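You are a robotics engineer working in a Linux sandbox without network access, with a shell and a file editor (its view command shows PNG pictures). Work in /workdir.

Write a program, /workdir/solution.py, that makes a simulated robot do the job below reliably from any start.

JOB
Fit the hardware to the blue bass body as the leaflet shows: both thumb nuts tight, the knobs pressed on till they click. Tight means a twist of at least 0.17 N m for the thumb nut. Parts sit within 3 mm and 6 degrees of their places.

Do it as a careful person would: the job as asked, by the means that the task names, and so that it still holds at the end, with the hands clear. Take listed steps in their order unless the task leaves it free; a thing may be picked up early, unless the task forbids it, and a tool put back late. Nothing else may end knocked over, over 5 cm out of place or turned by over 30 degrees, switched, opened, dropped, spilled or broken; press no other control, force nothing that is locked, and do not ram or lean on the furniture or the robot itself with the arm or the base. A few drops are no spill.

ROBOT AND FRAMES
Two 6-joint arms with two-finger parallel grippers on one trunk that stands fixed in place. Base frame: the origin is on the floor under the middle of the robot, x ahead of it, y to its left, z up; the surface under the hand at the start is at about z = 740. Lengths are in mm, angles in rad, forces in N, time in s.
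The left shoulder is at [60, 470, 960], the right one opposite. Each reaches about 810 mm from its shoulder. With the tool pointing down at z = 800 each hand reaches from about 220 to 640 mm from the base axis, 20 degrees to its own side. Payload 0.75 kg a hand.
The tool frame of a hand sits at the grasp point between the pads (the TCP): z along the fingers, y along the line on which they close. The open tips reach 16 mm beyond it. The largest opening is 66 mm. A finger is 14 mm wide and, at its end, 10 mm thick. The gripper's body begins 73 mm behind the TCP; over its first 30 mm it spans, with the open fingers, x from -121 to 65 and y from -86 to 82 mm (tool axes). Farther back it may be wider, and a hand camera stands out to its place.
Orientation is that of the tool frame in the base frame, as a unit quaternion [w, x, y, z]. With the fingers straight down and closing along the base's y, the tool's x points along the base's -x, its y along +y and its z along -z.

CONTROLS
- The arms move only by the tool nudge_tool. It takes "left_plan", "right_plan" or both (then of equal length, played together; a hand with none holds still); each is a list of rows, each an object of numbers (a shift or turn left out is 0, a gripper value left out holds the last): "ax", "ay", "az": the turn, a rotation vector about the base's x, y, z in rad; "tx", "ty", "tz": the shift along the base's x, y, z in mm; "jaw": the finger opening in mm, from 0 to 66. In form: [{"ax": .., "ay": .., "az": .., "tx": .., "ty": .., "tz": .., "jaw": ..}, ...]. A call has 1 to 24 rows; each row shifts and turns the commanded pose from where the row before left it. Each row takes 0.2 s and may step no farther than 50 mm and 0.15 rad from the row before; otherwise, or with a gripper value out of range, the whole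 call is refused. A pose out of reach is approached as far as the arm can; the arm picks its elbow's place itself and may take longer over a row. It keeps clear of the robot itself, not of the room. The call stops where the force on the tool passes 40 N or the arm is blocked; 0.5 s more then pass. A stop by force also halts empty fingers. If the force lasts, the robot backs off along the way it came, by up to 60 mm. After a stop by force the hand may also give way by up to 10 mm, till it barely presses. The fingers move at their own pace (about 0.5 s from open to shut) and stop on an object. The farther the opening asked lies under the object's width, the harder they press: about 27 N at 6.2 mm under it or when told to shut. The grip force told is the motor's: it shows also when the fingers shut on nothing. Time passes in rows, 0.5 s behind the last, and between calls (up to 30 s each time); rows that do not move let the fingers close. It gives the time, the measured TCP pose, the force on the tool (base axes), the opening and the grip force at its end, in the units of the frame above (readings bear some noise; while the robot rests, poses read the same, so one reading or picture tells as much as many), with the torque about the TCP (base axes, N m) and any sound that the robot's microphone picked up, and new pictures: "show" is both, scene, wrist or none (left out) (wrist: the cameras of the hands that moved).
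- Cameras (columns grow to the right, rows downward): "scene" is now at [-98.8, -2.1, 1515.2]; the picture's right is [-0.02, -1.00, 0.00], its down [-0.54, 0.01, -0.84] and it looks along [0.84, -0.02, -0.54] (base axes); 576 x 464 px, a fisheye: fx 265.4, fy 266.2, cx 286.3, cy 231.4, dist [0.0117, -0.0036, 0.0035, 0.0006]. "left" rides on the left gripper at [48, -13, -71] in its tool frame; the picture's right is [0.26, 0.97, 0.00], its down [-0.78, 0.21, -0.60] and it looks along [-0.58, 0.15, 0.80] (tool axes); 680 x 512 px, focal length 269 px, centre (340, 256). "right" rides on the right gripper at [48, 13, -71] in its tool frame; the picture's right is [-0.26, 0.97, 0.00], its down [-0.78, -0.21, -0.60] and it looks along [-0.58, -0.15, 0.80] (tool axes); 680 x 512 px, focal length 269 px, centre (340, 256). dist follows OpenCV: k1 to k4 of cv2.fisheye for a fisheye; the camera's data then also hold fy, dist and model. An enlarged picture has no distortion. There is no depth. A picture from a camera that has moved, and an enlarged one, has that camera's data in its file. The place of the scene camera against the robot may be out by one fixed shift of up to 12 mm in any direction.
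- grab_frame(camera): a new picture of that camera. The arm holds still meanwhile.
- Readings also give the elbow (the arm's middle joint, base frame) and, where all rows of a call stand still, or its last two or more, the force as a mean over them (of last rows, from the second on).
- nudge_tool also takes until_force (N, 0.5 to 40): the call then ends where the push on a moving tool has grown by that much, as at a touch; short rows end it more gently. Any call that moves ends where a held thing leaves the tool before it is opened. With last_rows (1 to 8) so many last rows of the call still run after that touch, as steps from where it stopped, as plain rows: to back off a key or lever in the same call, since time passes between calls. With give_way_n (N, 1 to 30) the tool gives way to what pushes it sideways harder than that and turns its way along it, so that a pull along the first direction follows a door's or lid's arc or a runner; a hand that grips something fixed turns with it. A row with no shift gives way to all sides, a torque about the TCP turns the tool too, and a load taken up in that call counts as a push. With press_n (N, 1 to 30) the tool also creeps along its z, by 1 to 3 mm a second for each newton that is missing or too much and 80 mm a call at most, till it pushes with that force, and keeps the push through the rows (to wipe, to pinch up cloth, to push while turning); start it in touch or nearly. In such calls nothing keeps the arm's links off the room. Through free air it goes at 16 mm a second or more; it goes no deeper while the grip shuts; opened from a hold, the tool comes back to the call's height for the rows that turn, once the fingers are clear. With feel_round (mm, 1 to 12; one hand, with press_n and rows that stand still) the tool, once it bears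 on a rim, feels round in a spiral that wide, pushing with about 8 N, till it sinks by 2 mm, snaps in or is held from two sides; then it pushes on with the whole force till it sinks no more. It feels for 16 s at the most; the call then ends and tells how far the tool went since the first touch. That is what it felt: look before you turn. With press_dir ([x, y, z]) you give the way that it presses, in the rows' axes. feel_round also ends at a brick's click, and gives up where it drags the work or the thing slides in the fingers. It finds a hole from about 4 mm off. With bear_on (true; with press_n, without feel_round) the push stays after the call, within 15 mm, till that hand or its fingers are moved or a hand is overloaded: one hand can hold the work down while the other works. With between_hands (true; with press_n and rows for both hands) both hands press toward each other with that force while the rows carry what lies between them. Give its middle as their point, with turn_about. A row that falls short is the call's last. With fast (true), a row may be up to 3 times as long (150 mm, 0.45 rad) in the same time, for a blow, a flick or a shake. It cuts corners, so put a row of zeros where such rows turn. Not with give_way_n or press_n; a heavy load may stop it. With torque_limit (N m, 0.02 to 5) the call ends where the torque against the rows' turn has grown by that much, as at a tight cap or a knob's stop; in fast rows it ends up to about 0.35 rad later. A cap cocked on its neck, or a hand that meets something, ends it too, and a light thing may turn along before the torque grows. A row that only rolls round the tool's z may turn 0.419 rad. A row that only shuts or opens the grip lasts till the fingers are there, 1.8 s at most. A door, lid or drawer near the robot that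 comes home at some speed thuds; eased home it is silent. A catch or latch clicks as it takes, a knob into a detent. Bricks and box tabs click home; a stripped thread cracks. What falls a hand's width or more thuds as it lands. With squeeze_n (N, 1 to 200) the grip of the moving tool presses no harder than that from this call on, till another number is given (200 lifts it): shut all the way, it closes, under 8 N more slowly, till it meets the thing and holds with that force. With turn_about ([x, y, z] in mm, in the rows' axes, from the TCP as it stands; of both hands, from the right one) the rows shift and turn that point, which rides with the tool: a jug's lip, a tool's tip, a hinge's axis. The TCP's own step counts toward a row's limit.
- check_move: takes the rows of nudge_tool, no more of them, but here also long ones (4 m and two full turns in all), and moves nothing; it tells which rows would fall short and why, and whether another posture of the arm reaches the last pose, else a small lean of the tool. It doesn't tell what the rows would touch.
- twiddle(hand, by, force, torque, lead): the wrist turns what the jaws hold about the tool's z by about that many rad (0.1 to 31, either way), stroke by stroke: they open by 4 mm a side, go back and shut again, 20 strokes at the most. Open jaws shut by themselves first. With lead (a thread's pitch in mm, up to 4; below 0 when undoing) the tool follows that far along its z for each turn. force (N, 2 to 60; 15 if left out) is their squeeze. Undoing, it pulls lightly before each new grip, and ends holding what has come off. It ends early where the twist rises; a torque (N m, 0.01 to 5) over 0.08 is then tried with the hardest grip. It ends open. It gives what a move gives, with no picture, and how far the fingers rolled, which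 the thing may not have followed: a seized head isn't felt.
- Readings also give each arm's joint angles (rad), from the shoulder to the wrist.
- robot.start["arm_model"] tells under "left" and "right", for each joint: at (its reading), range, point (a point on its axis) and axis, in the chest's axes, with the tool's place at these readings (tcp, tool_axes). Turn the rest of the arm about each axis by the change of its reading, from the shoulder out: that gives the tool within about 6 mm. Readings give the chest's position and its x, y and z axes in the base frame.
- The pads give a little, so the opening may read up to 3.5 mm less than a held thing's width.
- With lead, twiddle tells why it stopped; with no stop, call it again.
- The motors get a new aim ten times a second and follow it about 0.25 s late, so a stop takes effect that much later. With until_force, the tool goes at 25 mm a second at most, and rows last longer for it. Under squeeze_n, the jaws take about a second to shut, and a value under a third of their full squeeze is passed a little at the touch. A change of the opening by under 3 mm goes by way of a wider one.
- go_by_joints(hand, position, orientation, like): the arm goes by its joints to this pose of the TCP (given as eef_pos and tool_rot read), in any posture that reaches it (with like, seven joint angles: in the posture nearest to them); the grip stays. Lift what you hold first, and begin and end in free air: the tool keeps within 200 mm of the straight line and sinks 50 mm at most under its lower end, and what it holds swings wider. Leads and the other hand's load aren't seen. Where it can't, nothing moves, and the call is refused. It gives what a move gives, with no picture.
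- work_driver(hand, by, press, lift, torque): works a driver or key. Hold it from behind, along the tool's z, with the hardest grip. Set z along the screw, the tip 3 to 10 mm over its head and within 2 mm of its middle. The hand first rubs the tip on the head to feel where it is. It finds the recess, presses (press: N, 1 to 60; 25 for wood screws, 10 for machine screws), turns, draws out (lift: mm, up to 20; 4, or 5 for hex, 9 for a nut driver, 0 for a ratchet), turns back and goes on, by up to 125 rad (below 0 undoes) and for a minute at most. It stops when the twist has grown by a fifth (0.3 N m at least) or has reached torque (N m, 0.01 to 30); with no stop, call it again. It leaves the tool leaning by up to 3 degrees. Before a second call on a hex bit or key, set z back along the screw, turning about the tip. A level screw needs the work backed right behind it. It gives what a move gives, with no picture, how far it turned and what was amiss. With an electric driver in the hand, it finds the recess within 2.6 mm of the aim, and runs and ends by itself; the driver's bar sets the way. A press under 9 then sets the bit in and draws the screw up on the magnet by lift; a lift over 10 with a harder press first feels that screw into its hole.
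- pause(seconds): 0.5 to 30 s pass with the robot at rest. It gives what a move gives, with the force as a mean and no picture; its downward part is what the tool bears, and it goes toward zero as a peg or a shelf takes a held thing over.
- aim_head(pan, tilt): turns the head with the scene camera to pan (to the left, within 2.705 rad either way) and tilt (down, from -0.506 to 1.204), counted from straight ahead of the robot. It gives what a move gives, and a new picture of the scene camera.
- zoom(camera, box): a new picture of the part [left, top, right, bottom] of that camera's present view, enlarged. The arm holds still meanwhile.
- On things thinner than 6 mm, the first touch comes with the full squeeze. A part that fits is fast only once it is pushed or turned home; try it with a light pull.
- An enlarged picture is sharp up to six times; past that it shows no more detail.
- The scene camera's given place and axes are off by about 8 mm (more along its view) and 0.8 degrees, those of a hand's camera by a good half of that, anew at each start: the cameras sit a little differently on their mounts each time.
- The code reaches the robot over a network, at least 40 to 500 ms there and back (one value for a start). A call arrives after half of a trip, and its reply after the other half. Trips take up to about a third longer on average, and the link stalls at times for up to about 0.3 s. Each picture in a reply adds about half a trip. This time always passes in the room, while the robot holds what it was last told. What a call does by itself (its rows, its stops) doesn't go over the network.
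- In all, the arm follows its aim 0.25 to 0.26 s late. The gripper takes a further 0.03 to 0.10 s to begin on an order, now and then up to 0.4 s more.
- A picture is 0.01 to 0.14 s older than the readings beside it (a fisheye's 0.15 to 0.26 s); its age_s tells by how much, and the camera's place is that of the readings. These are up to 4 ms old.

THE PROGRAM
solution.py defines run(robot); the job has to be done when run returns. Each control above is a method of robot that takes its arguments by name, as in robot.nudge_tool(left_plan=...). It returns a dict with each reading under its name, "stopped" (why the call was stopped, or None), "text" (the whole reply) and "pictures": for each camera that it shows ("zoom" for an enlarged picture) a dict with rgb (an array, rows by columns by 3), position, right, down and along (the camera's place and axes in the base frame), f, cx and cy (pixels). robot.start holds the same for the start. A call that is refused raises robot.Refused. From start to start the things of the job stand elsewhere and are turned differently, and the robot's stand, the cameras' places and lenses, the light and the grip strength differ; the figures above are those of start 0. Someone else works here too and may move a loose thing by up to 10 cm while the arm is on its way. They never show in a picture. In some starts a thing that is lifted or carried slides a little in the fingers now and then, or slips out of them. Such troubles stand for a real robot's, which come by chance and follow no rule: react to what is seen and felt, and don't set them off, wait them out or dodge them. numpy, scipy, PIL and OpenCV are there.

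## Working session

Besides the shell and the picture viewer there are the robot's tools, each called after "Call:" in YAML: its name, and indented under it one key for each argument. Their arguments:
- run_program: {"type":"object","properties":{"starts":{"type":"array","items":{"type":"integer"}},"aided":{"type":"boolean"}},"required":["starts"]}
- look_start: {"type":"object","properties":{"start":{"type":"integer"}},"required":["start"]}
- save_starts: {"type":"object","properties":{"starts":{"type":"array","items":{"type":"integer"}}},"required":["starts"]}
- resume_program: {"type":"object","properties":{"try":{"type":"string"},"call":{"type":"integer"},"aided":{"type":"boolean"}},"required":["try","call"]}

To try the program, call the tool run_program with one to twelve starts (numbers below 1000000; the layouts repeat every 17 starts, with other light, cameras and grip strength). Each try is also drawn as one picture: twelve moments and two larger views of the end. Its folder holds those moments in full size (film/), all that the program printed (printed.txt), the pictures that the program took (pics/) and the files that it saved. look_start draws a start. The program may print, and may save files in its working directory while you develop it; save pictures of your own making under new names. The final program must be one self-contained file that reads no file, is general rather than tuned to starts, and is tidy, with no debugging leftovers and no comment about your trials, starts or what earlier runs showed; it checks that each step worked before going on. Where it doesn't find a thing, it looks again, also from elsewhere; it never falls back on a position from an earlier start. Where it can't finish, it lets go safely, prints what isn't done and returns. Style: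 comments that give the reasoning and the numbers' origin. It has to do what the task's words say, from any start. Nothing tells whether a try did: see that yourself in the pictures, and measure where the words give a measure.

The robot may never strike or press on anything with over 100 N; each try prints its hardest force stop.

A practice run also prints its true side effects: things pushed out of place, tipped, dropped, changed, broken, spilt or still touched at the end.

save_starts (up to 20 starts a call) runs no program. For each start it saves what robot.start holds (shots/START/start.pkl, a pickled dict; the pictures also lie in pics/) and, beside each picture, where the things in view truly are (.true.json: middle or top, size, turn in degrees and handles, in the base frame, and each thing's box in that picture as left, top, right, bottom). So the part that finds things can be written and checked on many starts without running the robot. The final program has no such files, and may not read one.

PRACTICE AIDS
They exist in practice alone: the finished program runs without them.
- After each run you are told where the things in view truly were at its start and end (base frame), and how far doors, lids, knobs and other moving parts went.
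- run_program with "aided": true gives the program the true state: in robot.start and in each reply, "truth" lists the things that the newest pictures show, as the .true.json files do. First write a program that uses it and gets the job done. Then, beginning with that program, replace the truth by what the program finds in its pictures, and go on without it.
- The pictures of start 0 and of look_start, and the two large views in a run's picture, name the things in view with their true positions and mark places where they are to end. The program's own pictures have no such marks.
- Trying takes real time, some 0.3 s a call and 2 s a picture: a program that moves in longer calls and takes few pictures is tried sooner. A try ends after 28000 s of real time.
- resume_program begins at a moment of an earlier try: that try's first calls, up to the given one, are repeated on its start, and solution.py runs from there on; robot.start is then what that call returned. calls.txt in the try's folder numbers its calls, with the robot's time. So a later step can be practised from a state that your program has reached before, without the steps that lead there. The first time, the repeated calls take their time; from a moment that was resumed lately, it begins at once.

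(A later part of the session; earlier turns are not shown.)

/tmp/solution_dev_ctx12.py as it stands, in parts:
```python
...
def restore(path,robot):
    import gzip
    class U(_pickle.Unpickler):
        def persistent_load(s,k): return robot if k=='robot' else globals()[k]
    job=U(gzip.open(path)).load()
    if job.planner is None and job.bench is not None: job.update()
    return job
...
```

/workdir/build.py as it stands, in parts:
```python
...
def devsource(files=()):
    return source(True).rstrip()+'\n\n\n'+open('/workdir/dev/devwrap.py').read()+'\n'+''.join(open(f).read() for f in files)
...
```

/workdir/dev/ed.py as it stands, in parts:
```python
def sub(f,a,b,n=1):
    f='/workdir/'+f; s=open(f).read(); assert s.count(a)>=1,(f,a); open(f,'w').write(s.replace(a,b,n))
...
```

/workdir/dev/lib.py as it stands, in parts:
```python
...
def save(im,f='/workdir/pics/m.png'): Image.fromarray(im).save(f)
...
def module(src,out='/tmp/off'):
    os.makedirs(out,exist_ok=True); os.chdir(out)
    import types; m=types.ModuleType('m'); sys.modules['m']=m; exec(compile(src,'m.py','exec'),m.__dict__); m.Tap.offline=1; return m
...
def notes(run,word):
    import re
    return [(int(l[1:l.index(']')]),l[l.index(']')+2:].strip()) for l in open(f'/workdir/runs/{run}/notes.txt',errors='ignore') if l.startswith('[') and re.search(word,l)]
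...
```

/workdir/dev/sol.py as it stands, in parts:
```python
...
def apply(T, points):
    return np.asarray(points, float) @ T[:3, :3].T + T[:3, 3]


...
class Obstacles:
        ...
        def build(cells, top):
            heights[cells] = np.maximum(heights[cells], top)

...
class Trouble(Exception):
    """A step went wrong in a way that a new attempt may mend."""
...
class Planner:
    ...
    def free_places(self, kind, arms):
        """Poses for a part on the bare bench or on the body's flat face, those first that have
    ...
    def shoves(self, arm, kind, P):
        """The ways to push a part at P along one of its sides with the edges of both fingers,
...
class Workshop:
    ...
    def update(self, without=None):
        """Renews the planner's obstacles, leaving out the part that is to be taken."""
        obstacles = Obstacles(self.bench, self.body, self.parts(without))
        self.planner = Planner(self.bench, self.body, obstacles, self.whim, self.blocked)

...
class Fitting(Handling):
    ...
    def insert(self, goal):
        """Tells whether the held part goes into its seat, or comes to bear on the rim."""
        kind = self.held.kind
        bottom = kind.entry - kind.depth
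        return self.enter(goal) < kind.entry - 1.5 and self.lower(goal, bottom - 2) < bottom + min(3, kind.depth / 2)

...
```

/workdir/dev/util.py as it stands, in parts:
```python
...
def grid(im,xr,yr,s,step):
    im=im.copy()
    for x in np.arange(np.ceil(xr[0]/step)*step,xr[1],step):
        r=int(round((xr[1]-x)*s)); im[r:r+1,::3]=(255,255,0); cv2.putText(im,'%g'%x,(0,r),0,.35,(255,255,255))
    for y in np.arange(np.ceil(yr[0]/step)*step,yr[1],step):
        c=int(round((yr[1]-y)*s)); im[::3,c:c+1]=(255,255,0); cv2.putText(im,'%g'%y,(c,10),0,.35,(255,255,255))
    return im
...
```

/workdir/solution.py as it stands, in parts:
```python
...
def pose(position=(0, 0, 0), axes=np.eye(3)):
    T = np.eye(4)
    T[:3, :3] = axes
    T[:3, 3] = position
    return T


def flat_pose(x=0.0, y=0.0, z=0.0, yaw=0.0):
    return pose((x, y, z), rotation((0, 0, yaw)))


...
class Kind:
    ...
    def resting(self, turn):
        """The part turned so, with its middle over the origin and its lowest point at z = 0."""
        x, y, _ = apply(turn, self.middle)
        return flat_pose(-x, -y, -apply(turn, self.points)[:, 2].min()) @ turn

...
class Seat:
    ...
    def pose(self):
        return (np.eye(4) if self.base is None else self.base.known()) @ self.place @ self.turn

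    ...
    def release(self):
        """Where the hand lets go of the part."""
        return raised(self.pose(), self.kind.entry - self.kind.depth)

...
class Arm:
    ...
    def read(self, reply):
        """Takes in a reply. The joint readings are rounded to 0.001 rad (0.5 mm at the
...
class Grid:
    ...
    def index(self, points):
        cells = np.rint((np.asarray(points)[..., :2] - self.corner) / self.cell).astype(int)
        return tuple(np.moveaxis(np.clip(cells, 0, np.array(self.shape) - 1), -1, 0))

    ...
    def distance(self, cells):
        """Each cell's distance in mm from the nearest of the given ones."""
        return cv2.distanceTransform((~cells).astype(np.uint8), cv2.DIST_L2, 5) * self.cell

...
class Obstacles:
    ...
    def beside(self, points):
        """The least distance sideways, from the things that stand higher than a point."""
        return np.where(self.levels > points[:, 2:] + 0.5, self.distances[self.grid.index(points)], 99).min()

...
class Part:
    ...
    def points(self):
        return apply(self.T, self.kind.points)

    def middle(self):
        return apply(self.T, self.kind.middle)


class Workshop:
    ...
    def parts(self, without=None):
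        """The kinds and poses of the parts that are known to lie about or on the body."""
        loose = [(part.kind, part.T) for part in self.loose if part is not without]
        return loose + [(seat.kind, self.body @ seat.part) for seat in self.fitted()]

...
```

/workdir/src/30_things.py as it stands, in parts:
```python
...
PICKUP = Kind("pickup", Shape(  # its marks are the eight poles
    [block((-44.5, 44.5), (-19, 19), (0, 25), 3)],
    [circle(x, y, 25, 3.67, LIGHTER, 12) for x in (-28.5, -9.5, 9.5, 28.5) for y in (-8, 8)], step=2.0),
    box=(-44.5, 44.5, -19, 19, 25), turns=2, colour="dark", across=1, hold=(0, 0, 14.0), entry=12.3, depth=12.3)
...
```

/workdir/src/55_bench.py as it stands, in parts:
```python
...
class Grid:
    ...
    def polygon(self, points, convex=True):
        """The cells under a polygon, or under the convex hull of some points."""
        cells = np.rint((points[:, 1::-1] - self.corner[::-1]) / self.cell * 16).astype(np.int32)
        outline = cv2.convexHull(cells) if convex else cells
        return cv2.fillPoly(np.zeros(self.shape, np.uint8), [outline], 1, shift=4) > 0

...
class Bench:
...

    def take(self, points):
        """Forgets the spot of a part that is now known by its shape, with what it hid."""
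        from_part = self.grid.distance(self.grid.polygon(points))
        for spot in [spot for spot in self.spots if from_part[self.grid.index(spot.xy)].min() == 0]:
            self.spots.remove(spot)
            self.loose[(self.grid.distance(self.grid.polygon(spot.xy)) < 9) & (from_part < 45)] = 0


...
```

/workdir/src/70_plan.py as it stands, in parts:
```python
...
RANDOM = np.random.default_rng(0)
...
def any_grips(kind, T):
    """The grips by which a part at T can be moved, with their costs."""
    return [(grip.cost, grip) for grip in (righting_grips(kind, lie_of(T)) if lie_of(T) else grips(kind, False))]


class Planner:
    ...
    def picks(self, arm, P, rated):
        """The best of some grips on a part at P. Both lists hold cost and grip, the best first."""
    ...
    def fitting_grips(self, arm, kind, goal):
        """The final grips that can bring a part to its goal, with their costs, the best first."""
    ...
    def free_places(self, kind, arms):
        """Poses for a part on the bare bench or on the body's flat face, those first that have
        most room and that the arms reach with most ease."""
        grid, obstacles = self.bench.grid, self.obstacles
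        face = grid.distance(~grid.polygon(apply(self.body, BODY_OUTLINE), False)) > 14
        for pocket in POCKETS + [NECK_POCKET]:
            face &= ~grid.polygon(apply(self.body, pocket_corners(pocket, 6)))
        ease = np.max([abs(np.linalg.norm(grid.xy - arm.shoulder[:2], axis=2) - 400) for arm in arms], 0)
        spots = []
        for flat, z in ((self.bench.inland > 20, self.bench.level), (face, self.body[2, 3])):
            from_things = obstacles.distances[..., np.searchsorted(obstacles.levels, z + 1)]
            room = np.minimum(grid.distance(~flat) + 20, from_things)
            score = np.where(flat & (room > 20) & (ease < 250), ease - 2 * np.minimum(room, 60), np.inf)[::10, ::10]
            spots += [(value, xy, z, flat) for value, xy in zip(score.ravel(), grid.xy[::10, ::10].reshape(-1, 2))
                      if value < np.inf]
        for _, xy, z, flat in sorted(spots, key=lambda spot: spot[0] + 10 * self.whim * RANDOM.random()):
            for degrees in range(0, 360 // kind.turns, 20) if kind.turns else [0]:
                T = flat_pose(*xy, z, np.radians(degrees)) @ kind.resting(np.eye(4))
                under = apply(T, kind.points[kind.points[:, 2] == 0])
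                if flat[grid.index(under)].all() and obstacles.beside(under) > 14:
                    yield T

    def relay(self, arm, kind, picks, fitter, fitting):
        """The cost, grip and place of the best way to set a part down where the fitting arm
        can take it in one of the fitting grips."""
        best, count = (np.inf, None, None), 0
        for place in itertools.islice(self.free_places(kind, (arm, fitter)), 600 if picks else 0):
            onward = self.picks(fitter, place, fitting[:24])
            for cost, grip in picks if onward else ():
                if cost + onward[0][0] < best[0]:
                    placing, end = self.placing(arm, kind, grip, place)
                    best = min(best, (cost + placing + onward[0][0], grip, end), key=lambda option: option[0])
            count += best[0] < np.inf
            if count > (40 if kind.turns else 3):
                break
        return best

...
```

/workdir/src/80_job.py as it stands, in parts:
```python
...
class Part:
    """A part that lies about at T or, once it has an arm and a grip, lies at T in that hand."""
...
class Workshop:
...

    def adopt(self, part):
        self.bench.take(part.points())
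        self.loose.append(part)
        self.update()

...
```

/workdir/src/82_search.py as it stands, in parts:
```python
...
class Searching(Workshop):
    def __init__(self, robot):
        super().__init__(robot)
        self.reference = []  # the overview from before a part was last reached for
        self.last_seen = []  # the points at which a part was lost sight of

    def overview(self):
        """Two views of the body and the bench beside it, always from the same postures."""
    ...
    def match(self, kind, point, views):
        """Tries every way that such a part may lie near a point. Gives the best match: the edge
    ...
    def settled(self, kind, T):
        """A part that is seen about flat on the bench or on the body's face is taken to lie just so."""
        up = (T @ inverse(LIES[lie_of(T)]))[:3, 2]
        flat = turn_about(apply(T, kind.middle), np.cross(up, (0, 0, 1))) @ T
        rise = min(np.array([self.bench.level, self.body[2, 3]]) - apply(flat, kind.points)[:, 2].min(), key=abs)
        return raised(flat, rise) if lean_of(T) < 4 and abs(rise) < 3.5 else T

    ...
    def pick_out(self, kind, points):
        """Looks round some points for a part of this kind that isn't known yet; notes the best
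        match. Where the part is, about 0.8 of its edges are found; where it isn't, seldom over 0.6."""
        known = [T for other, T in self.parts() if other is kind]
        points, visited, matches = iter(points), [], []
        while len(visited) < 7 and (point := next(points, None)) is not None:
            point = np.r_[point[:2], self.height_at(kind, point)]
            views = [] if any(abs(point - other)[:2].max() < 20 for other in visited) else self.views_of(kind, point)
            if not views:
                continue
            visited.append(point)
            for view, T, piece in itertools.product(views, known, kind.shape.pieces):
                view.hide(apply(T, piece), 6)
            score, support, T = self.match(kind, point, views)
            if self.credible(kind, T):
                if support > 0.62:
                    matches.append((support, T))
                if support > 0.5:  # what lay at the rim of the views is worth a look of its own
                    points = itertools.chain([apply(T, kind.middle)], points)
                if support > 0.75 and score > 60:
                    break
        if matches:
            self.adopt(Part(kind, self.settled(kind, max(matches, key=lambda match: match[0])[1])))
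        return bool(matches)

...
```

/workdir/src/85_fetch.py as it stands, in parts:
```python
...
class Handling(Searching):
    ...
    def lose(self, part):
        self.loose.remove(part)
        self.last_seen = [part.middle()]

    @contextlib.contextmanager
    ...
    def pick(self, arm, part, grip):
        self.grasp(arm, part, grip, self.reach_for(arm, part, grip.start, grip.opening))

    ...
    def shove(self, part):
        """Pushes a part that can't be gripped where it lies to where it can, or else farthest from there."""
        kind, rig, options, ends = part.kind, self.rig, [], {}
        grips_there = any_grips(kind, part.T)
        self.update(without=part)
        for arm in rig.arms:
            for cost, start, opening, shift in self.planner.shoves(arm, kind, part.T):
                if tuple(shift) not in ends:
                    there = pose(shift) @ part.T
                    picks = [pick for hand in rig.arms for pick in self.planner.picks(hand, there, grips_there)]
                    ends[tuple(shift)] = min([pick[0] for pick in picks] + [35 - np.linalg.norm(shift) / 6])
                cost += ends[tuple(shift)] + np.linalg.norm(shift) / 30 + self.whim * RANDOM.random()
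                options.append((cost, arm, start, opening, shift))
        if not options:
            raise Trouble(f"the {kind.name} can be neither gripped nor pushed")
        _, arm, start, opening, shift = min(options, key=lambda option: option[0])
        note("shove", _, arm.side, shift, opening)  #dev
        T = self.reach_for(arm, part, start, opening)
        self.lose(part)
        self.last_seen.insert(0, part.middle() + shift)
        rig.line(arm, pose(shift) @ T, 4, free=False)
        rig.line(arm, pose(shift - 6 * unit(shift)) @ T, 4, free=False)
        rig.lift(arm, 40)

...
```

```bash
cd /workdir && cat > dev/t129.py <<'EOF'
import sys,time,re; sys.path.insert(0,'/workdir/dev')
from lib import *
m=module(build.devsource([])); os.chdir('/workdir')
J=m.restore(f'runs/029_start95/ckpt/{sys.argv[1]}.pkl',None); J.blocked=[]; J.whim=0
for a in J.rig.arms: a.limits[3],a.limits[4,0]=(-1.6,1.6),.15
J.update(); pl=J.planner; ob=pl.obstacles; g=J.bench.grid
H=np.zeros(g.shape)
for k,z in enumerate(ob.levels): H[ob.distances[...,k]==0]=z-J.bench.level
im=cv2.applyColorMap(np.clip(H*3,0,255).astype(np.uint8),cv2.COLORMAP_TURBO)[...,::-1].copy()
im[~J.bench.top]//=2
im=cv2.resize(im,None,fx=2,fy=2,interpolation=cv2.INTER_NEAREST)
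P=list(pl.free_places(m.PICKUP,J.rig.arms)); print(len(P), m.PICKUP.size)
for T in P:
    u=m.apply(T,m.PICKUP.points); c=(u[:,1::-1]-g.corner[::-1]).astype(np.int32)
    cv2.polylines(im,[cv2.convexHull(c)],True,(255,255,255),1)
save(im[::-1,::-1].copy())
EOF
python3 -W ignore dev/t129.py 0777; sed -n 1,5p runs/036_start112/calls.txt | cut -c1-200; sed -n 1,60p src/30_things.py
```

```text
12 [89. 38. 25.]
1 1.9 s nudge_tool
2 4.0 s nudge_tool
3 6.0 s nudge_tool
4 6.1 s grab_frame
5 7.8 s nudge_tool

# ---------------------------------------------------------------------------
# What the hand, the body and the parts look like (mm, measured in enlarged pictures)
# ---------------------------------------------------------------------------

TIP = 16.0  # the fingertips reach this far beyond the TCP


def finger_edges(width):
    """The three straight edges that outline each fingertip in the hand's own camera."""
    lines = [((-0.6, 0.0, TIP), (7.4, 0.04, TIP), (0, 1, -1)),
             ((8.34, 2.7, TIP - 1), (11.44, 9.16, TIP - 16), (0, -1, 0)),
             ((-1.98, 0.08, TIP - 1), (-17.78, 4.53, TIP - 45), (0, 1, 0))]
    rows = np.vstack([segment(a, b, inward, DARKER, step) for (a, b, inward), step in zip(lines, (0.7, 1.0, 2.5))])
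    rows[:, 1] += width / 2
    return Shape(marks=[rows, rows * np.r_[np.tile((1, -1, 1), 3), 1, 1, 1]])


def finger_pieces(width):
    """Convex pieces that cover the fingers as the hand's camera sees them."""
    tip = [(-1.6, -0.2, TIP), (8.4, -0.2, TIP), (8.2, 2, TIP), (-1.6, 2, TIP)]
    blade = tip + [(13.5, 2.4, -10), (13.5, 13, -10), (-11, 13, -10), (-29, 7.4, -60), (-29, 34, -60), (13, 7.4, -60)]
    knuckle = [(13, 3, -10), (13.5, 13, -10), (23, 6, -45), (23, 31, -44), (23, 8, -58), (22, 40, -53),
               (-29, 8, -58), (-29, 34, -58)]
    return [np.add(piece, (0, width / 2, 0)) * (1, side, 1) for piece in (blade, knuckle) for side in (1, -1)]


def lattice(xs, ys, zs, step=11.0):
    """Points that cover the faces of a box."""
    points = corners(*[np.linspace(a, b, int(np.ceil((b - a) / step)) + 1) for a, b in (xs, ys, zs)])
    return points[((points == points.min(0)) | (points == points.max(0))).any(1)]


# The hand in the tool's frame: the fingers' rail, the two cameras, the arm of the big one, the wrist.
HAND = np.vstack([lattice((-33, 33), (-86, 86), (-102, -73)), lattice((38, 66), (-27, 27), (-92, -62)),
                  lattice((-121, -58), (-28, 28), (-145, -90)), lattice((-70, -20), (-14, 14), (-130, -98)),
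                  lattice((-32, 28), (-30, 30), (-200, -98), 20)])
PAD = np.array([3.5, 0, TIP])  # the middle of the fingertips, which are 10 mm wide there


def finger_points(width):
    """Points over both fingers, which widen from the tip to the knuckle."""
    tip, knuckle = corners((-1.5, 3.5, 8.5), (0, 5, 10), [TIP]), corners((-29, -4, 22), (7, 20, 34), [-60])
    finger = np.vstack([tip + (knuckle - tip) * share for share in np.r_[0:0.7:0.05, 0.7:1.01:0.1]])
    return np.vstack([(finger + (0, width / 2, 0)) * (1, side, 1) for side in (1, -1)])


# The body's frame: the origin is on its face, amid the pocket of the rear pickup; x points
# across the strings to the controls, y toward the neck. The pockets are those of the two
# pickups, the controls and the battery: x, y, size in x, size in y, depth.
POCKETS = [(0, 0, 90.5, 39.6, 12.3), (0, 90, 90.5, 39.6, 12.3),
           (100, 8, 25.55, 95.4, 19.2), (100, -69.6, 27.85, 50.85, 19.2)]
NECK_POCKET = (0, 192, 64, 80, 16)
BODY_HEIGHT = 42.0
BODY_OUTLINE = np.array([
    (0, -140), (50, -140), (100, -131), (135, -105), (155, -70), (162, -30), (158, 5), (140, 50), (118, 92),
    (111, 122), (118, 165), (127, 208), (122, 240), (108, 252), (94, 240), (82, 206), (65, 194), (48, 202),
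    (36, 214), (30, 230), (-32, 237), (-55, 234), (-73, 244), (-83, 268), (-86, 305), (-94, 327), (-106, 332),
    (-120, 320), (-131, 280), (-131, 222), (-114, 165), (-107, 130), (-114, 92), (-140, 42), (-156, 5),
    (-160, -25), (-152, -65), (-128, -103), (-90, -127), (-50, -137)]) @ np.eye(2, 3)
```

View /workdir/pics/m.png

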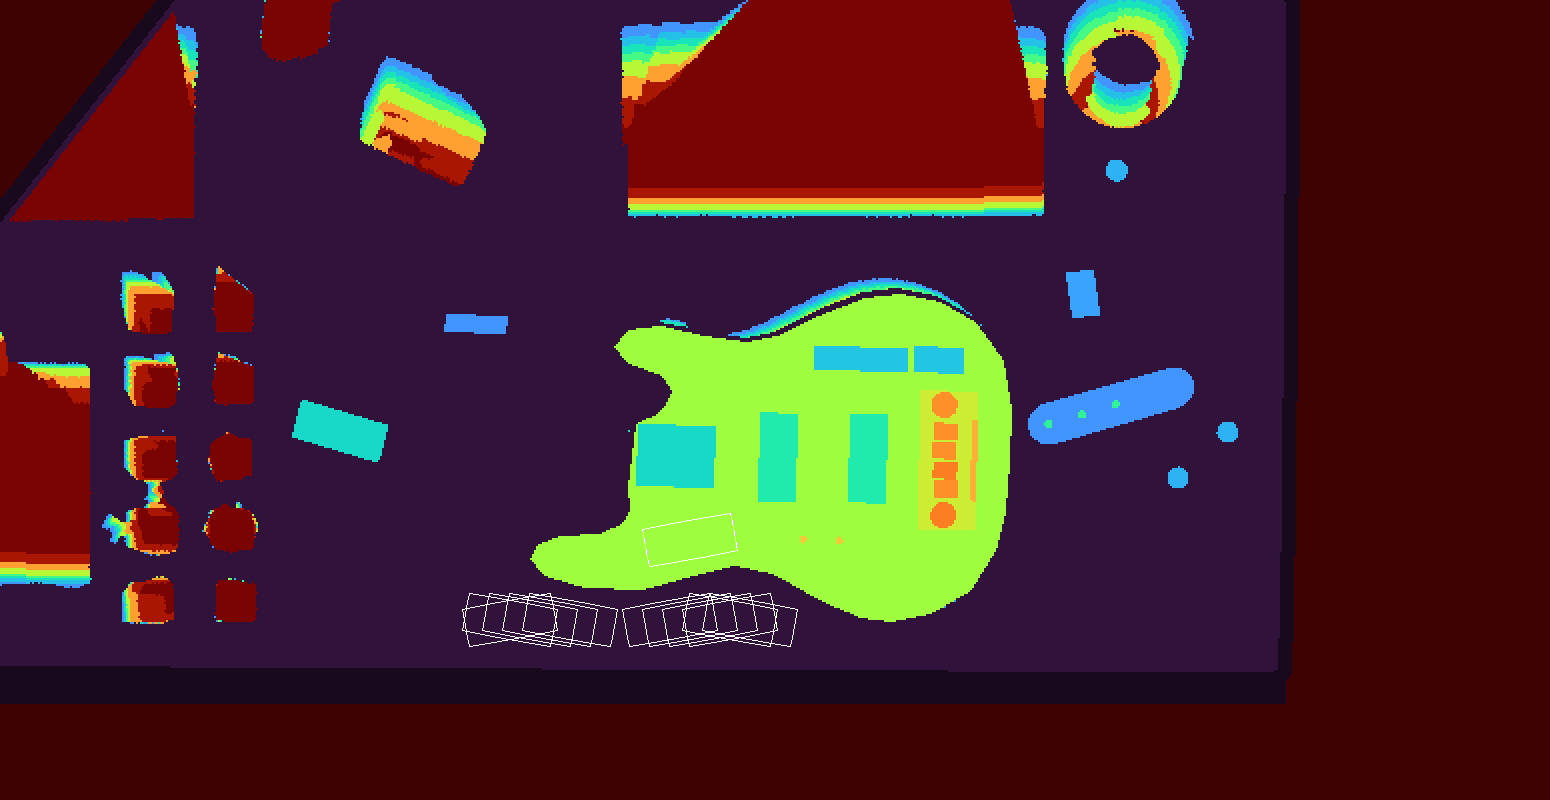

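```bash
cd /workdir && cp -r src /tmp/src_036 && cp solution.py /tmp/solution_036.py && python3 - <<'EOF'
import sys; sys.path.insert(0,'/workdir/dev')
from ed import sub
sub('src/70_plan.py','''        """Poses for a part on the bare bench or on the body's flat face, those first that have
        most room and that the arms reach with most ease."""
''','''        """Poses for a part on the bare bench or on the body's flat face, those first that have
        most room and that the arms reach with most ease. As they may be scarce, a second round
        follows on a finer raster, in which the part's ends may lie on the margins."""
''')
sub('src/70_plan.py','''        spots = []
        for flat, z in ((self.bench.inland > 20, self.bench.level), (face, self.body[2, 3])):
            from_things = obstacles.distances[..., np.searchsorted(obstacles.levels, z + 1)]
            room = np.minimum(grid.distance(~flat) + 20, from_things)
            score = np.where(flat & (room > 20) & (ease < 250), ease - 2 * np.minimum(room, 60), np.inf)[::10, ::10]
            spots += [(value, xy, z, flat) for value, xy in zip(score.ravel(), grid.xy[::10, ::10].reshape(-1, 2))
                      if value < np.inf]
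        for _, xy, z, flat in sorted(spots, key=lambda spot: spot[0] + 10 * self.whim * RANDOM.random()):
            for degrees in range(0, 360 // kind.turns, 20) if kind.turns else [0]:
                T = flat_pose(*xy, z, np.radians(degrees)) @ kind.resting(np.eye(4))
                under = apply(T, kind.points[kind.points[:, 2] == 0])
                if flat[grid.index(under)].all() and obstacles.beside(under) > 14:
                    yield T
''','''        for step, share in ((10, 1), (5, 0.7)):
            spots, cells = [], np.s_[::step, ::step]
            for flat, z in ((self.bench.inland > 20, self.bench.level), (face, self.body[2, 3])):
                from_things = obstacles.distances[..., np.searchsorted(obstacles.levels, z + 1)]
                room = np.minimum(grid.distance(~flat) + 20, from_things)[cells]
                fair = flat[cells] & (room > 20) & (ease[cells] < 250)
                scores = ease[cells] - 2 * np.minimum(room, 60)
                spots += [(score, np.r_[xy, z], flat) for score, xy in zip(scores[fair], grid.xy[cells][fair])]
            for _, point, flat in sorted(spots, key=lambda spot: spot[0] + 10 * self.whim * RANDOM.random()):
                for degrees in range(0, 360 // kind.turns, 2 * step) if kind.turns else [0]:
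                    T = flat_pose(*point, np.radians(degrees)) @ kind.resting(np.eye(4))
                    under = apply(T, kind.points[kind.points[:, 2] == 0])
                    if flat[grid.index(point + share * (under - point))].all() and obstacles.beside(under) > 14:
                        yield T
''')
sub('src/70_plan.py',"600 if picks else 0","1500 if picks else 0")
EOF
cat > dev/t130.py <<'EOF'
# how many hand-over places each layout has for each kind that lies out of the right hand's reach
import sys,time,re; sys.path.insert(0,'/workdir/dev')
from lib import *
m=module(build.devsource([])); os.chdir('/workdir')
runs={}
for d in sorted(glob.glob('runs/*')):
    fs=sorted(glob.glob(d+'/ckpt/*.pkl'))
    if fs and int(d[5:8])>=21 and 'lacking' in open(d+'/notes.txt',errors='ignore').read(): runs[int(d.split('start')[1])%17]=fs[0]
for lay in sorted(runs)[int(sys.argv[1])::2]:
    J=m.restore(runs[lay],None); J.blocked=[]; J.whim=0
    for a in J.rig.arms: a.limits[3],a.limits[4,0]=(-1.6,1.6),.15
    out=[]
    for s in J.seats:
        goal=J.body@s.release(); parts=sorted((p for p in J.loose if p.kind is s.kind),key=lambda p:np.linalg.norm(p.middle()-goal[:3,3]))
        if parts:
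            part=parts[0]; J.update(without=part); pl=J.planner; R=J.rig.right
            fitting=pl.fitting_grips(R,s.kind,goal); direct=pl.picks(R,part.T,fitting)
            if not direct or direct[0][0]>fitting[0][0]+6:
                opts=sorted([(a,pl.picks(a,part.T,m.any_grips(s.kind,part.T))) for a in J.rig.arms],key=lambda o:o[1][0][0] if o[1] else np.inf)
                a,p=opts[0]; t=time.time(); n=[0,0]; orig=pl.picks
                def counting(*k):
                    r=orig(*k); n[0]+=1; n[1]+=bool(r); return r
                pl.picks=counting
                c,g,T=pl.relay(a,s.kind,p,R,fitting)
                out.append(f"{s.kind.name[:4]}/{a.side[0]} {c:.1f} {n[1]}/{n[0]} {time.time()-t:.0f}s"+(' F' if T is not None and T[2,3]>770 else ''))
            J.loose.remove(part)
        s.part=s.pose(); s.filled=True
    print(lay,runs[lay].split('/')[1],' | '.join(out),flush=True)
EOF
(python3 -W ignore dev/t130.py 0 > /tmp/a.txt 2>&1 & python3 -W ignore dev/t130.py 1 > /tmp/b.txt 2>&1; wait); sort -n /tmp/a.txt /tmp/b.txt
```

```text
    ^^
    from lib import *
    np.set_printoptions(precision=2,suppress=True,linewidth=170)
  File "/workdir/dev/lib.py", line 7, in <module>
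  File "/workdir/dev/t130.py", line 3, in <module>
NameError: name 'np' is not defined
Traceback (most recent call last):
1 030_start103 sadd/l 8.0 20/44 2s | sadd/l 10.9 20/44 1s | sadd/l 8.0 20/44 2s | pick/l 0.0 4/42 1s F | pick/l 8.3 4/42 1s F | thum/l 8.4 25/51 2s F | knob/r 6.6 4/4 1s
3 029_start88 sadd/l 4.9 24/44 1s F | sadd/l 2.7 24/44 2s F | pick/l 0.0 15/41 1s F | pick/l 0.0 15/41 1s F | thum/l 0.0 19/57 1s F | batt/r 2.2 40/45 2s
5 029_start90 thum/r 3.7 3/5 0s | sadd/l 2.7 25/44 1s F | sadd/l 2.7 25/44 2s F | sadd/l 3.7 25/44 1s F | sadd/l 2.7 41/71 3s F | pick/l 3.3 12/43 1s F | pick/l 3.9 12/43 1s F | thum/l 0.0 23/48 1s F
7 029_start92 thum/r 1.5 4/4 0s | sadd/l 2.7 28/44 2s F | sadd/l 2.7 28/44 1s F | sadd/l 2.7 28/44 1s F | sadd/l 2.7 41/71 2s F | pick/l 3.3 13/42 1s F | pick/l 3.5 13/42 1s F | thum/l 4.6 24/48 1s F
9 029_start94 sadd/l 4.0 20/44 1s | sadd/l 5.0 53/89 2s F | sadd/l 10.3 53/89 2s F | pick/l 0.9 1/42 1s F | pick/l 1.9 1/42 1s F | thum/l 1.8 26/52 1s F | knob/r 2.9 4/4 1s
11 030_start96 thum/r 2.1 3/5 0s | thum/r 1.2 3/5 0s | sadd/l 9.5 41/70 2s F | sadd/l 2.7 29/44 2s F | sadd/l 2.7 29/44 1s F | sadd/l 4.8 30/45 1s F | pick/l 0.0 11/43 1s F | pick/l 0.9 11/43 1s F | thum/l 0.0 22/48 1s F
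13 030_start98 sadd/l 2.7 27/41 1s | sadd/l 7.9 27/41 1s | sadd/l 4.4 27/41 1s | sadd/l 6.0 27/41 1s | pick/l 1.7 12/43 1s | pick/l 1.7 12/43 1s | thum/l 0.9 24/46 1s F | batt/r 10.2 43/43 3s | knob/r 2.8 4/4 1s
15 030_start100 sadd/r 9.4 41/41 2s | sadd/r 9.1 41/41 3s | sadd/l 7.2 27/54 2s | sadd/l 4.9 22/44 1s | pick/l 3.5 37/45 1s | thum/l 2.1 23/45 1s | batt/r 4.0 41/41 2s | knob/r 6.1 4/4 1s
```

```bash
cd /workdir && python3 -W ignore dev/t130.py 0 2>&1 | tail -12; python3 -W ignore dev/t128.py 029_start95 025_start78 | grep relay
```

```text
0 030_start102 sadd/r 9.9 41/41 2s | sadd/l 6.9 27/54 2s | sadd/l 4.0 21/44 1s | sadd/l 7.2 21/44 2s | pick/l 0.9 37/42 1s | pick/l 0.8 37/45 1s | thum/l 7.8 24/45 1s | batt/r 4.0 41/41 3s | knob/r 3.1 4/4 1s
2 026_start87 thum/r 4.4 3/4 1s | sadd/l 6.3 27/43 2s F | sadd/l 2.7 27/43 2s F | sadd/l 2.7 27/43 2s F | sadd/l 4.8 48/75 3s F | pick/l 4.9 13/44 2s F | pick/l 0.0 13/44 2s F | thum/l 0.0 30/44 2s F
4 029_start89 sadd/l 2.2 33/43 2s F | sadd/l 3.8 33/43 2s F | sadd/l 2.7 33/43 2s F | sadd/l 2.7 33/43 2s F | pick/l 0.0 15/44 2s F | pick/l 1.3 15/44 2s F | thum/l 0.0 28/42 1s F
6 029_start91 thum/r 1.7 4/4 1s | sadd/r 13.5 34/43 2s | sadd/l 4.0 21/41 1s | sadd/l 4.0 21/41 1s | sadd/l 4.4 35/58 3s F | pick/l 1.8 2/46 1s F | pick/l 1.8 2/46 1s F | thum/l 2.1 32/55 2s F | knob/r 3.1 4/4 1s
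8 029_start93 sadd/l 4.0 18/44 2s | sadd/l 5.7 59/104 4s F | sadd/l 2.7 51/89 4s F | sadd/l 10.9 59/104 4s F | pick/l 0.0 6/45 1s F | pick/l 1.7 6/45 2s F | thum/l 0.0 30/53 2s F | knob/r 3.1 4/4 1s
10 029_start95 thum/r 4.1 4/4 1s | thum/r 3.1 4/4 1s | sadd/l 2.7 24/41 2s | sadd/l 4.0 24/41 2s | sadd/l 5.7 24/41 2s | sadd/l 4.0 24/41 1s | pick/l 0.0 24/71 3s F | pick/l 0.0 24/71 3s F | thum/l 1.3 34/51 2s F | knob/r 3.0 4/4 1s
12 030_start97 brid/r 8.0 39/41 3s | sadd/l 2.7 24/44 2s F | sadd/l 7.3 44/77 3s F | sadd/l 4.2 24/44 2s F | sadd/l 10.9 25/46 2s F | pick/l 0.0 6/42 1s F | pick/l 0.0 6/42 1s F | thum/l 0.9 21/49 2s F | batt/r 4.4 31/41 2s | knob/r 6.3 4/4 1s
14 030_start99 brid/r 2.5 32/41 1s | thum/r 2.6 4/4 1s | sadd/l 5.3 35/41 2s | sadd/l 4.4 40/41 2s | sadd/l 2.7 40/41 2s | pick/l 0.9 32/41 1s | pick/l 4.2 32/41 1s | thum/l 0.7 37/41 2s
16 030_start101 sadd/l 2.7 25/43 2s F | sadd/l 2.7 25/43 2s F | sadd/l 5.8 25/43 3s F | sadd/l 2.7 25/43 2s F | pick/l 0.0 15/44 2s F | pick/l 1.5 15/44 2s F | thum/l 1.0 31/44 2s F | knob/r 2.7 4/4 1s
 relay 0.0 [350.     0.   782.73   0.     0.   110.  ] 10 2.665182590484619
 relay 0.0 [350.     0.   782.73   0.     0.   110.  ] 10 2.66658878326416
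 relay 0.0 [350.     0.   782.65   0.     0.   110.  ] 10 2.817354440689087
 relay 0.0 [350.     0.   782.65   0.     0.   110.  ] 10 2.7495503425598145
```

```bash
cd /workdir && python3 - <<'EOF'
import sys; sys.path.insert(0,'/workdir/dev')
from ed import sub
sub('src/85_fetch.py','''        """Pushes a part that can't be gripped where it lies to where it can, or else farthest from there."""
        kind, rig, options, ends = part.kind, self.rig, [], {}
        grips_there = any_grips(kind, part.T)
        self.update(without=part)
        for arm in rig.arms:
            for cost, start, opening, shift in self.planner.shoves(arm, kind, part.T):
                if tuple(shift) not in ends:
                    there = pose(shift) @ part.T
                    picks = [pick for hand in rig.arms for pick in self.planner.picks(hand, there, grips_there)]
                    ends[tuple(shift)] = min([pick[0] for pick in picks] + [35 - np.linalg.norm(shift) / 6])
                cost += ends[tuple(shift)] + np.linalg.norm(shift) / 30 + self.whim * RANDOM.random()
                options.append((cost, arm, start, opening, shift))
        if not options:
            raise Trouble(f"the {kind.name} can be neither gripped nor pushed")
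''','''        """Pushes a part that can hardly be gripped where it lies to where it can, or else farthest from there."""
        kind, rig, options, rated = part.kind, self.rig, [], any_grips(part.kind, part.T)
        self.update(without=part)

        @functools.cache
        def hardship(*shift):
            picks = [pick for arm in rig.arms for pick in self.planner.picks(arm, pose(shift) @ part.T, rated)]
            return min([pick[0] for pick in picks] + [35 - np.linalg.norm(shift) / 6])

        for arm in rig.arms:
            for cost, start, opening, shift in self.planner.shoves(arm, kind, part.T):
                if hardship(*shift) < hardship(0, 0, 0) - 4:
                    cost += hardship(*shift) + np.linalg.norm(shift) / 30 + self.whim * RANDOM.random()
                    options.append((cost, arm, start, opening, shift))
        if not options:
            raise Trouble(f"there is no way to bring the {kind.name} from where it lies")
''')
sub('src/55_bench.py','''    def take(self, points):
        """Forgets the spot of a part that is now known by its shape, with what it hid."""
        from_part = self.grid.distance(self.grid.polygon(points))
        for spot in [spot for spot in self.spots if from_part[self.grid.index(spot.xy)].min() == 0]:
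            self.spots.remove(spot)
            self.loose[(self.grid.distance(self.grid.polygon(spot.xy)) < 9) & (from_part < 45)] = 0
''','''    def take(self, points, earlier):
        """Forgets the spot of a part that is now known by its shape, with what it hid. If there
        is a map from before it came there, what that shows beside it is another thing, and stays."""
        from_part = self.grid.distance(self.grid.polygon(points))
        others = 0 if earlier is None else earlier.loose * (from_part > 2)
        for spot in [spot for spot in self.spots if from_part[self.grid.index(spot.xy)].min() == 0]:
            self.spots.remove(spot)
            near = (self.grid.distance(self.grid.polygon(spot.xy)) < 9) & (from_part < 45)
            self.loose[near] = np.minimum(self.loose, others)[near]
''')
sub('src/80_job.py','''    def adopt(self, part):
        self.bench.take(part.points())
''','''    def adopt(self, part, earlier=None):
        self.bench.take(part.points(), earlier)
''')
sub('src/82_search.py','''        self.last_seen = []  # the points at which a part was lost sight of
''','''        self.last_seen = []  # the points at which a part was lost sight of
        self.last_map = None  # the bench as it was known then
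''')
sub('src/82_search.py','''            self.adopt(Part(kind, self.settled(kind, max(matches, key=lambda match: match[0])[1])))
''','''            T = self.settled(kind, max(matches, key=lambda match: match[0])[1])
            self.adopt(Part(kind, T), self.last_map if self.last_seen else None)
''')
sub('src/85_fetch.py','''        self.last_seen = [part.middle()]
''','''        self.last_seen, self.last_map = [part.middle()], self.bench
''')
EOF
grep -n "last_seen" src/*.py; cat src/87_fit.py
```

```text
src/82_search.py:14:        self.last_seen = []  # the points at which a part was lost sight of
src/82_search.py:49:                known = any(abs(point - other)[:2].max() < 20 for other in self.last_seen)
src/82_search.py:158:            self.adopt(Part(kind, T), self.last_map if self.last_seen else None)
src/82_search.py:162:        yield self.last_seen[0]
src/82_search.py:164:        yield from self.last_seen[1:]
src/82_search.py:170:        found = self.last_seen and self.pick_out(kind, self.leads(kind))
src/82_search.py:182:        self.last_seen = []
src/85_fetch.py:32:        self.last_seen, self.last_map = [part.middle()], self.bench
src/85_fetch.py:116:        self.last_seen.insert(0, apply(now, part.kind.middle))
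src/85_fetch.py:119:            self.last_seen = []
src/85_fetch.py:155:        self.last_seen.insert(0, part.middle() + shift)
src/87_fit.py:130:                seat.filled, seat.fast, self.last_seen = True, kind is KNOB and self.rig.clicks > clicks, []
src/90_run.py:53:            if self.last_seen or not any(part.kind is seat.kind for part in self.loose):
src/90_run.py:92:            self.last_seen = [apply(self.body @ seat.pose(), seat.kind.middle)]
src/90_run.py:135:            self.last_seen.insert(0, apply(self.held.arm.tool(), self.held.middle()))


# ---------------------------------------------------------------------------
# Fitting the parts
# ---------------------------------------------------------------------------

STROKE = 2.6  # the wrist rolls this far either way (rad); its ends are at 3.05


def next_aim(misses):
    """Where a seat most likely lies, as a shift from where it is seen, after some misses.
    The pictures err by about 0.8 mm, and the seats leave a part about 0.7 mm a side."""
    aims = corners(np.arange(-3, 3.1, 0.2), np.arange(-3, 3.1, 0.2), [0])
    odds = np.exp(-0.5 * np.sum(aims ** 2, 1) / 0.8 ** 2)
    for miss in misses:
        odds *= 1 - 0.9 * np.exp(-0.5 * np.sum((aims - miss)[:, :2] ** 2, 1) / 0.6 ** 2)
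    return aims[odds.argmax()]


class Fitting(Handling):
    def offer(self, seat):
        """Holds the part over its seat, and looks at both from there; gives the part's goal."""
        arm, kind, part = self.rig.right, seat.kind, self.held
        end = self.planner.placing(arm, kind, part.grip, self.body @ seat.release())[1]
        seat.turn = seat.turn @ inverse(self.body @ seat.release()) @ end
        if kind is NUT:
            seat.turn = seat.turn @ flat_pose(yaw=arm.joints_for(end @ part.grip.T)[5] + 2.0)
        self.travel(arm, raised(self.body @ seat.pose() @ inverse(part.T), kind.entry + 32))
        body = self.sight_body(arm)
        if seat.base is not None:
            fit = self.sight_fitted(arm, body, seat.base, doubt=(0.6, 0.3, 0.4, 0.4))
            if self.convincing(fit):
                body = body @ fit.T @ inverse(seat.base.part)
        seen = self.check_hold()
        slip = part.T @ part.grip.T
        note("slip", apply(slip, PAD) - PAD, tw(slip)[3:])  #dev
        if not seen or abs(apply(slip, PAD) - PAD).max() > 3.5 or tilt_of(slip) > (4 if kind is NUT else 10):
            raise Trouble(f"the {kind.name} has slid in the fingers")
        return body @ seat.pose()

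    def height(self, goal):
        return (self.rig.right.tool() @ self.held.T)[2, 3] - goal[2, 3]

    def lower(self, goal, height):
        """Lowers the held part toward this height over its goal; gives the height it gets to."""
        self.rig.line(self.rig.right, raised(goal, height) @ inverse(self.held.T), 2, free=False)
        note("lowered", height, rel(self, goal))  #dev
        return self.height(goal)

    def enter(self, goal):
        """Brings the held part into the mouth of its seat; gives the height it gets to. Every joint
        that moves adds a scatter of its own, so the last bit is done by the shoulder alone, and the
        part is first lined up on the arc that this takes."""
        rig, arm, kind = self.rig, self.rig.right, self.held.kind
        point, mouth = self.held.T[:3, 3], raised(goal, kind.entry)
        arc = arm.leverage(point)[:, 1] / arm.leverage(point)[2, 1]
        T = pose(3.5 * arc[:3]) @ turn_about(mouth[:3, 3], 3.5 * arc[3:]) @ mouth @ inverse(self.held.T)
        off_arc = np.eye(6) - np.outer(arc - np.eye(6)[2], np.eye(6)[2])
        turn = min(1.2, np.degrees(0.9 / kind.size[0])) if kind.turns else 10
        rig.approach(arm, T, tolerance(0.45, 1.5, 0.9, turn) @ off_arc, point)
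        note("lined up", deg6(off_arc @ arm.error(T, point)))  #dev
        for depth in (4, 6.5):  # a sticking shoulder falls short by up to 4 mm; 6.5 mm on a rim press with 10 N
            if self.height(goal) > kind.entry - 1.5:
                self.swing_to(goal, kind.entry - depth)
                note("dipped", rel(self, goal))  #dev
        return self.height(goal)

    def swing_to(self, goal, height):
        arm = self.rig.right
        self.rig.follow(arm, [arm.swung(height - self.height(goal), self.held.T[:3, 3])], free=False, pace=0.004)

    def insert(self, goal):
        """Tells whether the held part goes into its seat, or comes to bear on the rim."""
        kind = self.held.kind
        bottom = kind.entry - kind.depth
        return self.enter(goal) < kind.entry - 1.5 and self.lower(goal, bottom - 2) < bottom + min(3, kind.depth / 2)

    def press_on(self, goal):
        """Pushes a knob down its shaft till it clicks: that takes 7 N, and it gets up to 20. One
        that has reached the bottom is never drawn up again, as it would take the plate along."""
        clicks = self.rig.clicks
        if self.enter(goal) > KNOB.entry - 1.5:
            return False
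        for lead in range(0, 16, 4):
            self.lower(goal, -lead)
            note("knob", Tap.calls[-1][2]["right_ft_force"] if len(Tap.calls) > 1 else 0, self.rig.clicks)  #dev
            if self.rig.clicks > clicks:
                return True
        return self.height(goal) < 2

    def nut_pose(self, goal, hold, roll):
        """Joint angles, with this roll of the wrist, at which the point `hold` of the upright
        tool is at the goal."""
        arm = self.rig.right
        q = np.r_[arm.q[:5], roll]
        for _ in range(2):
            axes = tool_axes(yaw_of(arm.tool(np.r_[q[:5], roll])) + np.pi)
            q = arm.joints_for(pose(goal[:3, 3] - axes @ hold, axes), q, easy=False)
            if q is None:
                raise Trouble("the stud is out of reach")
        return q

    def roll(self, goal, hold, angle, **options):
        arm = self.rig.right
        path = [self.nut_pose(goal, hold, roll) for roll in np.linspace(arm.q[5], angle, 5)[1:]]
        return self.rig.follow(arm, path, free=False, pace=0.29, fast=True, **options)

    def start_thread(self, goal):
        """Sets a nut on its stud and gives it most of a turn; tells whether it then holds against a pull."""
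        self.enter(goal)
        try:
            self.roll(raised(goal, self.height(goal) - 1.5), self.held.T[:3, 3], STROKE, heavy=True)
            before = self.height(goal)
            note("first stroke", rel(self, goal))  #dev
            self.swing_to(goal, before + 5)
            note("pulled", rel(self, goal))  #dev
        except Trouble:
            return True  # it may be on the thread, so it is let go and looked at, not pulled off
        return self.height(goal) < before + 2.5

    def fit(self, seat):
        arm, kind = self.rig.right, seat.kind
        way = {NUT: self.start_thread, KNOB: self.press_on}.get(kind, self.insert)
        misses, clicks = [], self.rig.clicks
        for _ in range(10):
            goal = self.offer(seat)
            checkpoint(self, "offered " + kind.name) if not misses else None  #dev
            aim = next_aim(misses)
            if way(pose(aim) @ goal):
                seat.filled, seat.fast, self.last_seen = True, kind is KNOB and self.rig.clicks > clicks, []
                note("IN", kind.name, len(misses))  #dev
                return self.let_go()
            # It has met the rim somewhere between the aim and where the push has left it.
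            misses.append((aim + (arm.tool() @ self.held.T - goal)[:3, 3]) / 2)
            if self.height(goal) < kind.entry - 2:
                self.lower(goal, kind.entry)
            self.swing_to(goal, kind.entry + 5)
        raise Trouble("it doesn't go into its seat")

    def examine(self, seat, default=None):
        """Looks at a seat from two sides; gives the pose of the part there, if it is made out."""
        arm, kind, views = self.rig.right, seat.kind, []
        poses = self.outlooks(arm, apply(self.body @ seat.pose(), kind.middle), 150, 14 if kind is SADDLE else 7)
        pairs = itertools.product(poses, poses)
        for T in max(pairs, key=lambda pair: np.linalg.norm((pair[0] - pair[1])[:3, :3] @ GAZE)):
            self.travel(arm, T)
            views.append(self.seat_view(arm, self.sight_body(arm), seat))
        guess = self.perch(seat, views) if kind is SADDLE else seat.pose()
        fit = self.likelier(self.fit_seated(views, kind, guess, doubt=(1, 1, 1.5, 1.5)),
                            self.fit_seated(views, kind, guess, doubt=(4, 4, 6, 6)))
        return fit.T if self.convincing(fit) else default

    @staticmethod
    def perch(seat, views):
        """A saddle may perch on a rib, with a side or an end, and have its top nearly in place
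        all the same. Each view is tried on its own for that, as they differ by as much."""
        def support(T):
            return np.mean([Fit([view], SADDLE.shape, T, SADDLE.doubt(T, 1.3, 0.7, 1, 1.5)).support for view in views])

        turns = np.radians([(19, 0, 0), (-19, 0, 0), (0, 11, 0), (0, -11, 0)])
        perched = max((raised(seat.pose(), 2.1) @ turn_about(SADDLE.middle, turn) for turn in turns), key=support)
        note("perch", support(seat.pose()), support(perched), tw(inverse(seat.pose()) @ perched)[3:])  #dev
        return perched if support(perched) > support(seat.pose()) + 0.04 else seat.pose()
```

```bash
cd /workdir && python3 - <<'EOF'
import sys; sys.path.insert(0,'/workdir/dev')
from ed import sub
sub('src/55_bench.py','''        """Forgets the spot of a part that is now known by its shape, with what it hid. If there
        is a map from before it came there, what that shows beside it is another thing, and stays."""
        from_part = self.grid.distance(self.grid.polygon(points))
        others = 0 if earlier is None else earlier.loose * (from_part > 2)
''','''        """Forgets the spot of a part that is now known by its shape, with what it hid. If an earlier
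        map has its place bare, what that map shows beside it is another thing, and stays."""
        from_part = self.grid.distance(self.grid.polygon(points))
        bare = earlier is not None and (earlier.loose[from_part == 0] > 8).mean() < 0.6
        others = earlier.loose * (from_part > 2) if bare else 0
''')
EOF
cat dev/t122.py; cat dev/smoke.py | head -60; cat dev/x18.py; cat dev/resume.txt
```

```text
# which places that a moved part may get to leave no way to take it
import sys,time; sys.path.insert(0,'/workdir/dev')
from lib import *
m=module(build.devsource([])); os.chdir('/workdir')
rng=np.random.default_rng(int(sys.argv[1])); runs=sorted(glob.glob('runs/02[6-9]_start*/ckpt')+glob.glob('runs/030_start*/ckpt'))[int(sys.argv[1])::2]
t0=time.time(); n=bad=steep=0
for r in runs:
    fs=sorted(glob.glob(r+'/*.pkl'))
    if not fs: continue
    try: J=m.restore(fs[0],None)
    except Exception as e: continue
    J.blocked=[]
    for part in list(J.loose):
        J.update(without=part); pl=J.planner; kind=part.kind
        far=min(np.linalg.norm(part.middle()[:2]-a.shoulder[:2]) for a in J.rig.arms)
        for k in range(6):
            a=rng.uniform(0,2*np.pi); d=rng.uniform(50,100)
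            T=m.flat_pose(d*np.cos(a),d*np.sin(a))@part.T
            pts=m.apply(T,kind.points); low=pts.copy(); low[:,2]=J.bench.level+1
            if pl.obstacles.beside(low)<8 or J.bench.margin(pts)<15: continue
            n+=1
            gs=m.any_grips(kind,T); best=None
            for arm in J.rig.arms[::-1]:
                for c,g in gs:
                    if pl.strain(arm,T@g.start,g.opening)<np.inf:
                        best=(c,g) if best is None or c<best[0] else best; break
                if best and best[0]<2: break
            mid=m.apply(T,kind.middle); dist=min(np.linalg.norm(mid[:2]-a.shoulder[:2]) for a in J.rig.arms)
            if best is None:
                sh=any(True for arm in J.rig.arms for _ in pl.shoves(arm,kind,T)); bad+=not sh
                print(r.split('/')[1],kind.name,mid.round(),'dist %d'%dist,'shove' if sh else 'NONE',flush=True)
            elif best[1].tilt>0.72: steep+=1
    if time.time()-t0>450: break
print('n',n,'none',bad,'steep',steep)
"runs a dev main against a kinematic stand-in (no physics, fits stubbed) from a surveyed checkpoint: python3 dev/smoke.py run [dev files]"
from lib import *
import time
run=sys.argv[1]; m=module(build.devsource(['/workdir/'+f for f in sys.argv[2:]]),'/tmp/smoke')
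old=m.restore(sorted(glob.glob(f'/workdir/runs/{run}/ckpt/*.pkl'))[0],None)
class Bot:
    start=newrun(run)[0][2]; Refused=ValueError
fresh=m.Job; J=fresh(Bot); J.rig=old.rig; J.body,J.bench,J.mapped=old.body,old.bench,True
for a in J.rig.arms: a.rebase()
J.loose=[m.Part(p.kind,m.flat_pose(*p.T[:2,3],J.bench.level,m.yaw_of(p.T))) for p in old.loose]
rig=J.rig; rig.lenses=Bot.start['pictures']; J.update(); N=[0]
def play(arm,rows,**o):
    N[0]+=1
    if 'jaw' in rows[0]: arm.width=rows[0]['jaw'] or getattr(J,'_w',20)
    return dict(text='',stopped=None,right_ft_force=0,right_wrist_torque=[0,0,.4])
real=type(rig).follow
def follow(arm,path,jaw=None,free=True,**o):
    assert all(q is not None for q in path); r=real(rig,arm,path,jaw,False,**o); q=arm.q; arm.q=path[-1].copy()
    if J.held and J.held.kind is m.NUT and abs(arm.q-q)[[0,2,3,4,5]].max()==0 and q[1]>arm.q[1]: arm.q=q
    if J.held and J.held.kind is m.KNOB and not free: rig.clicks+=1
    if o.get('torque_limit') and np.random.rand()<.3: raise m.Blocked('torque')
    return r
def call(control,**kw):
    N[0]+=1; a=getattr(rig,kw['camera']); p=dict(rig.lenses[a.side]); C=m.Arm.chain(a,a.q)[0]@a.given_mount
    p.update(position=C[:3,3],right=C[:3,0],down=C[:3,1],along=C[:3,2]); return dict(pictures={a.side:p,'zoom':p})
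rig.follow,rig.play,rig.call=follow,play,call
pick=fresh.pick
def pick2(s,arm,part,grip): J._w=grip.width; return pick(s,arm,part,grip)
fresh.pick=pick2
class FakeFit:
    def __init__(s,views,shape,guess,cov): np.linalg.cholesky(cov); s.T,s.cov,s.support,s.count,s.missed=guess,cov*.01,np.float64(.9),100,5
m.Fit=FakeFit; m.draw=m.keep=m.drawdiff=lambda *a:None; m.st=m.checkpoint=lambda *a:None; fresh.survey=fresh.take_stock=lambda s,*a,**k:None
m.Tap.calls=[(0,0,dict(right_ft_force=0))]; m.resumed=lambda r:J; fresh.__new__=lambda c,*a:J; fresh.__init__=lambda *a:None
t=time.time(); m.main(Bot); print('calls',N[0],'fitted',len(J.fitted()),'%.0f s'%(time.time()-t)); os.system('grep -a "TROUBLE\|relay" /tmp/smoke/notes.txt | cut -c1-150')
# sets parts down at the rim of the reach, then has the program fetch them from there
def main(robot):
    run,ck,call=open('/workdir/dev/resume.txt').read().split(); Tap.base=int(call)
    J=restore('/workdir/runs/%s/ckpt/%04d.pkl'%(run,int(ck)),robot)
    for a in J.rig.arms: a.read(robot.start); a.rebase(); a.limits[3],a.limits[4,0]=(-1.6,1.6),.15
    def plant(kind,xy):
        best=(np.inf,)
        for part in [p for p in J.loose if p.kind is kind]:
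            J.whim=2; J.update(without=part); J.planner.whim=2; pl=J.planner
            for arm in J.rig.arms:
                for c,g in [(c,g) for c,g in any_grips(kind,part.T) if g.tilt>0.75 and np.allclose(g.T,g.start)]:
                    c+=pl.strain(arm,part.T@g.start,g.opening)
                    if c>best[0]: continue
                    for yaw in range(0,360,10):
                        P=flat_pose(*xy,J.bench.level,np.radians(yaw))@kind.resting(np.eye(4))
                        t=c+pl.strain(arm,P@g.T,g.width+2)
                        if t<best[0]: best=(t,arm,part,g,P)
        note('PLANT',kind.name,xy,best[0]); t,arm,part,g,P=best
        note('with',arm.side,np.degrees(g.tilt))
        J.pick(arm,part,g); J.set_down(P); return J.loose[-1]
    def fetch(part,goal):
        if J.held: J.put_away()
        if J.last_seen: J.search(part.kind)
        part=J.loose[-1]
        J.reference=J.overview()
        if not J.bring(part,goal): raise Trouble('no way')
    for kind,xy in ((SADDLE,(640,19)),(SADDLE,(630,10)),(SADDLE,(650,40)),(REST,(630,20)),(PICKUP,(630,20))):
        try:
            part=plant(kind,xy)
            seat=next(s for s in J.seats if s.part is None and s.kind is kind)
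            J.persist('far',fetch,part,J.body@seat.release()); note('FETCHED',kind.name)
            if J.held: J.put_away()
        except Exception as e:
            note('FAILED',repr(e)); J.back_off()
    J.leave()
run=guarded(main)
030_start100 315 315
```

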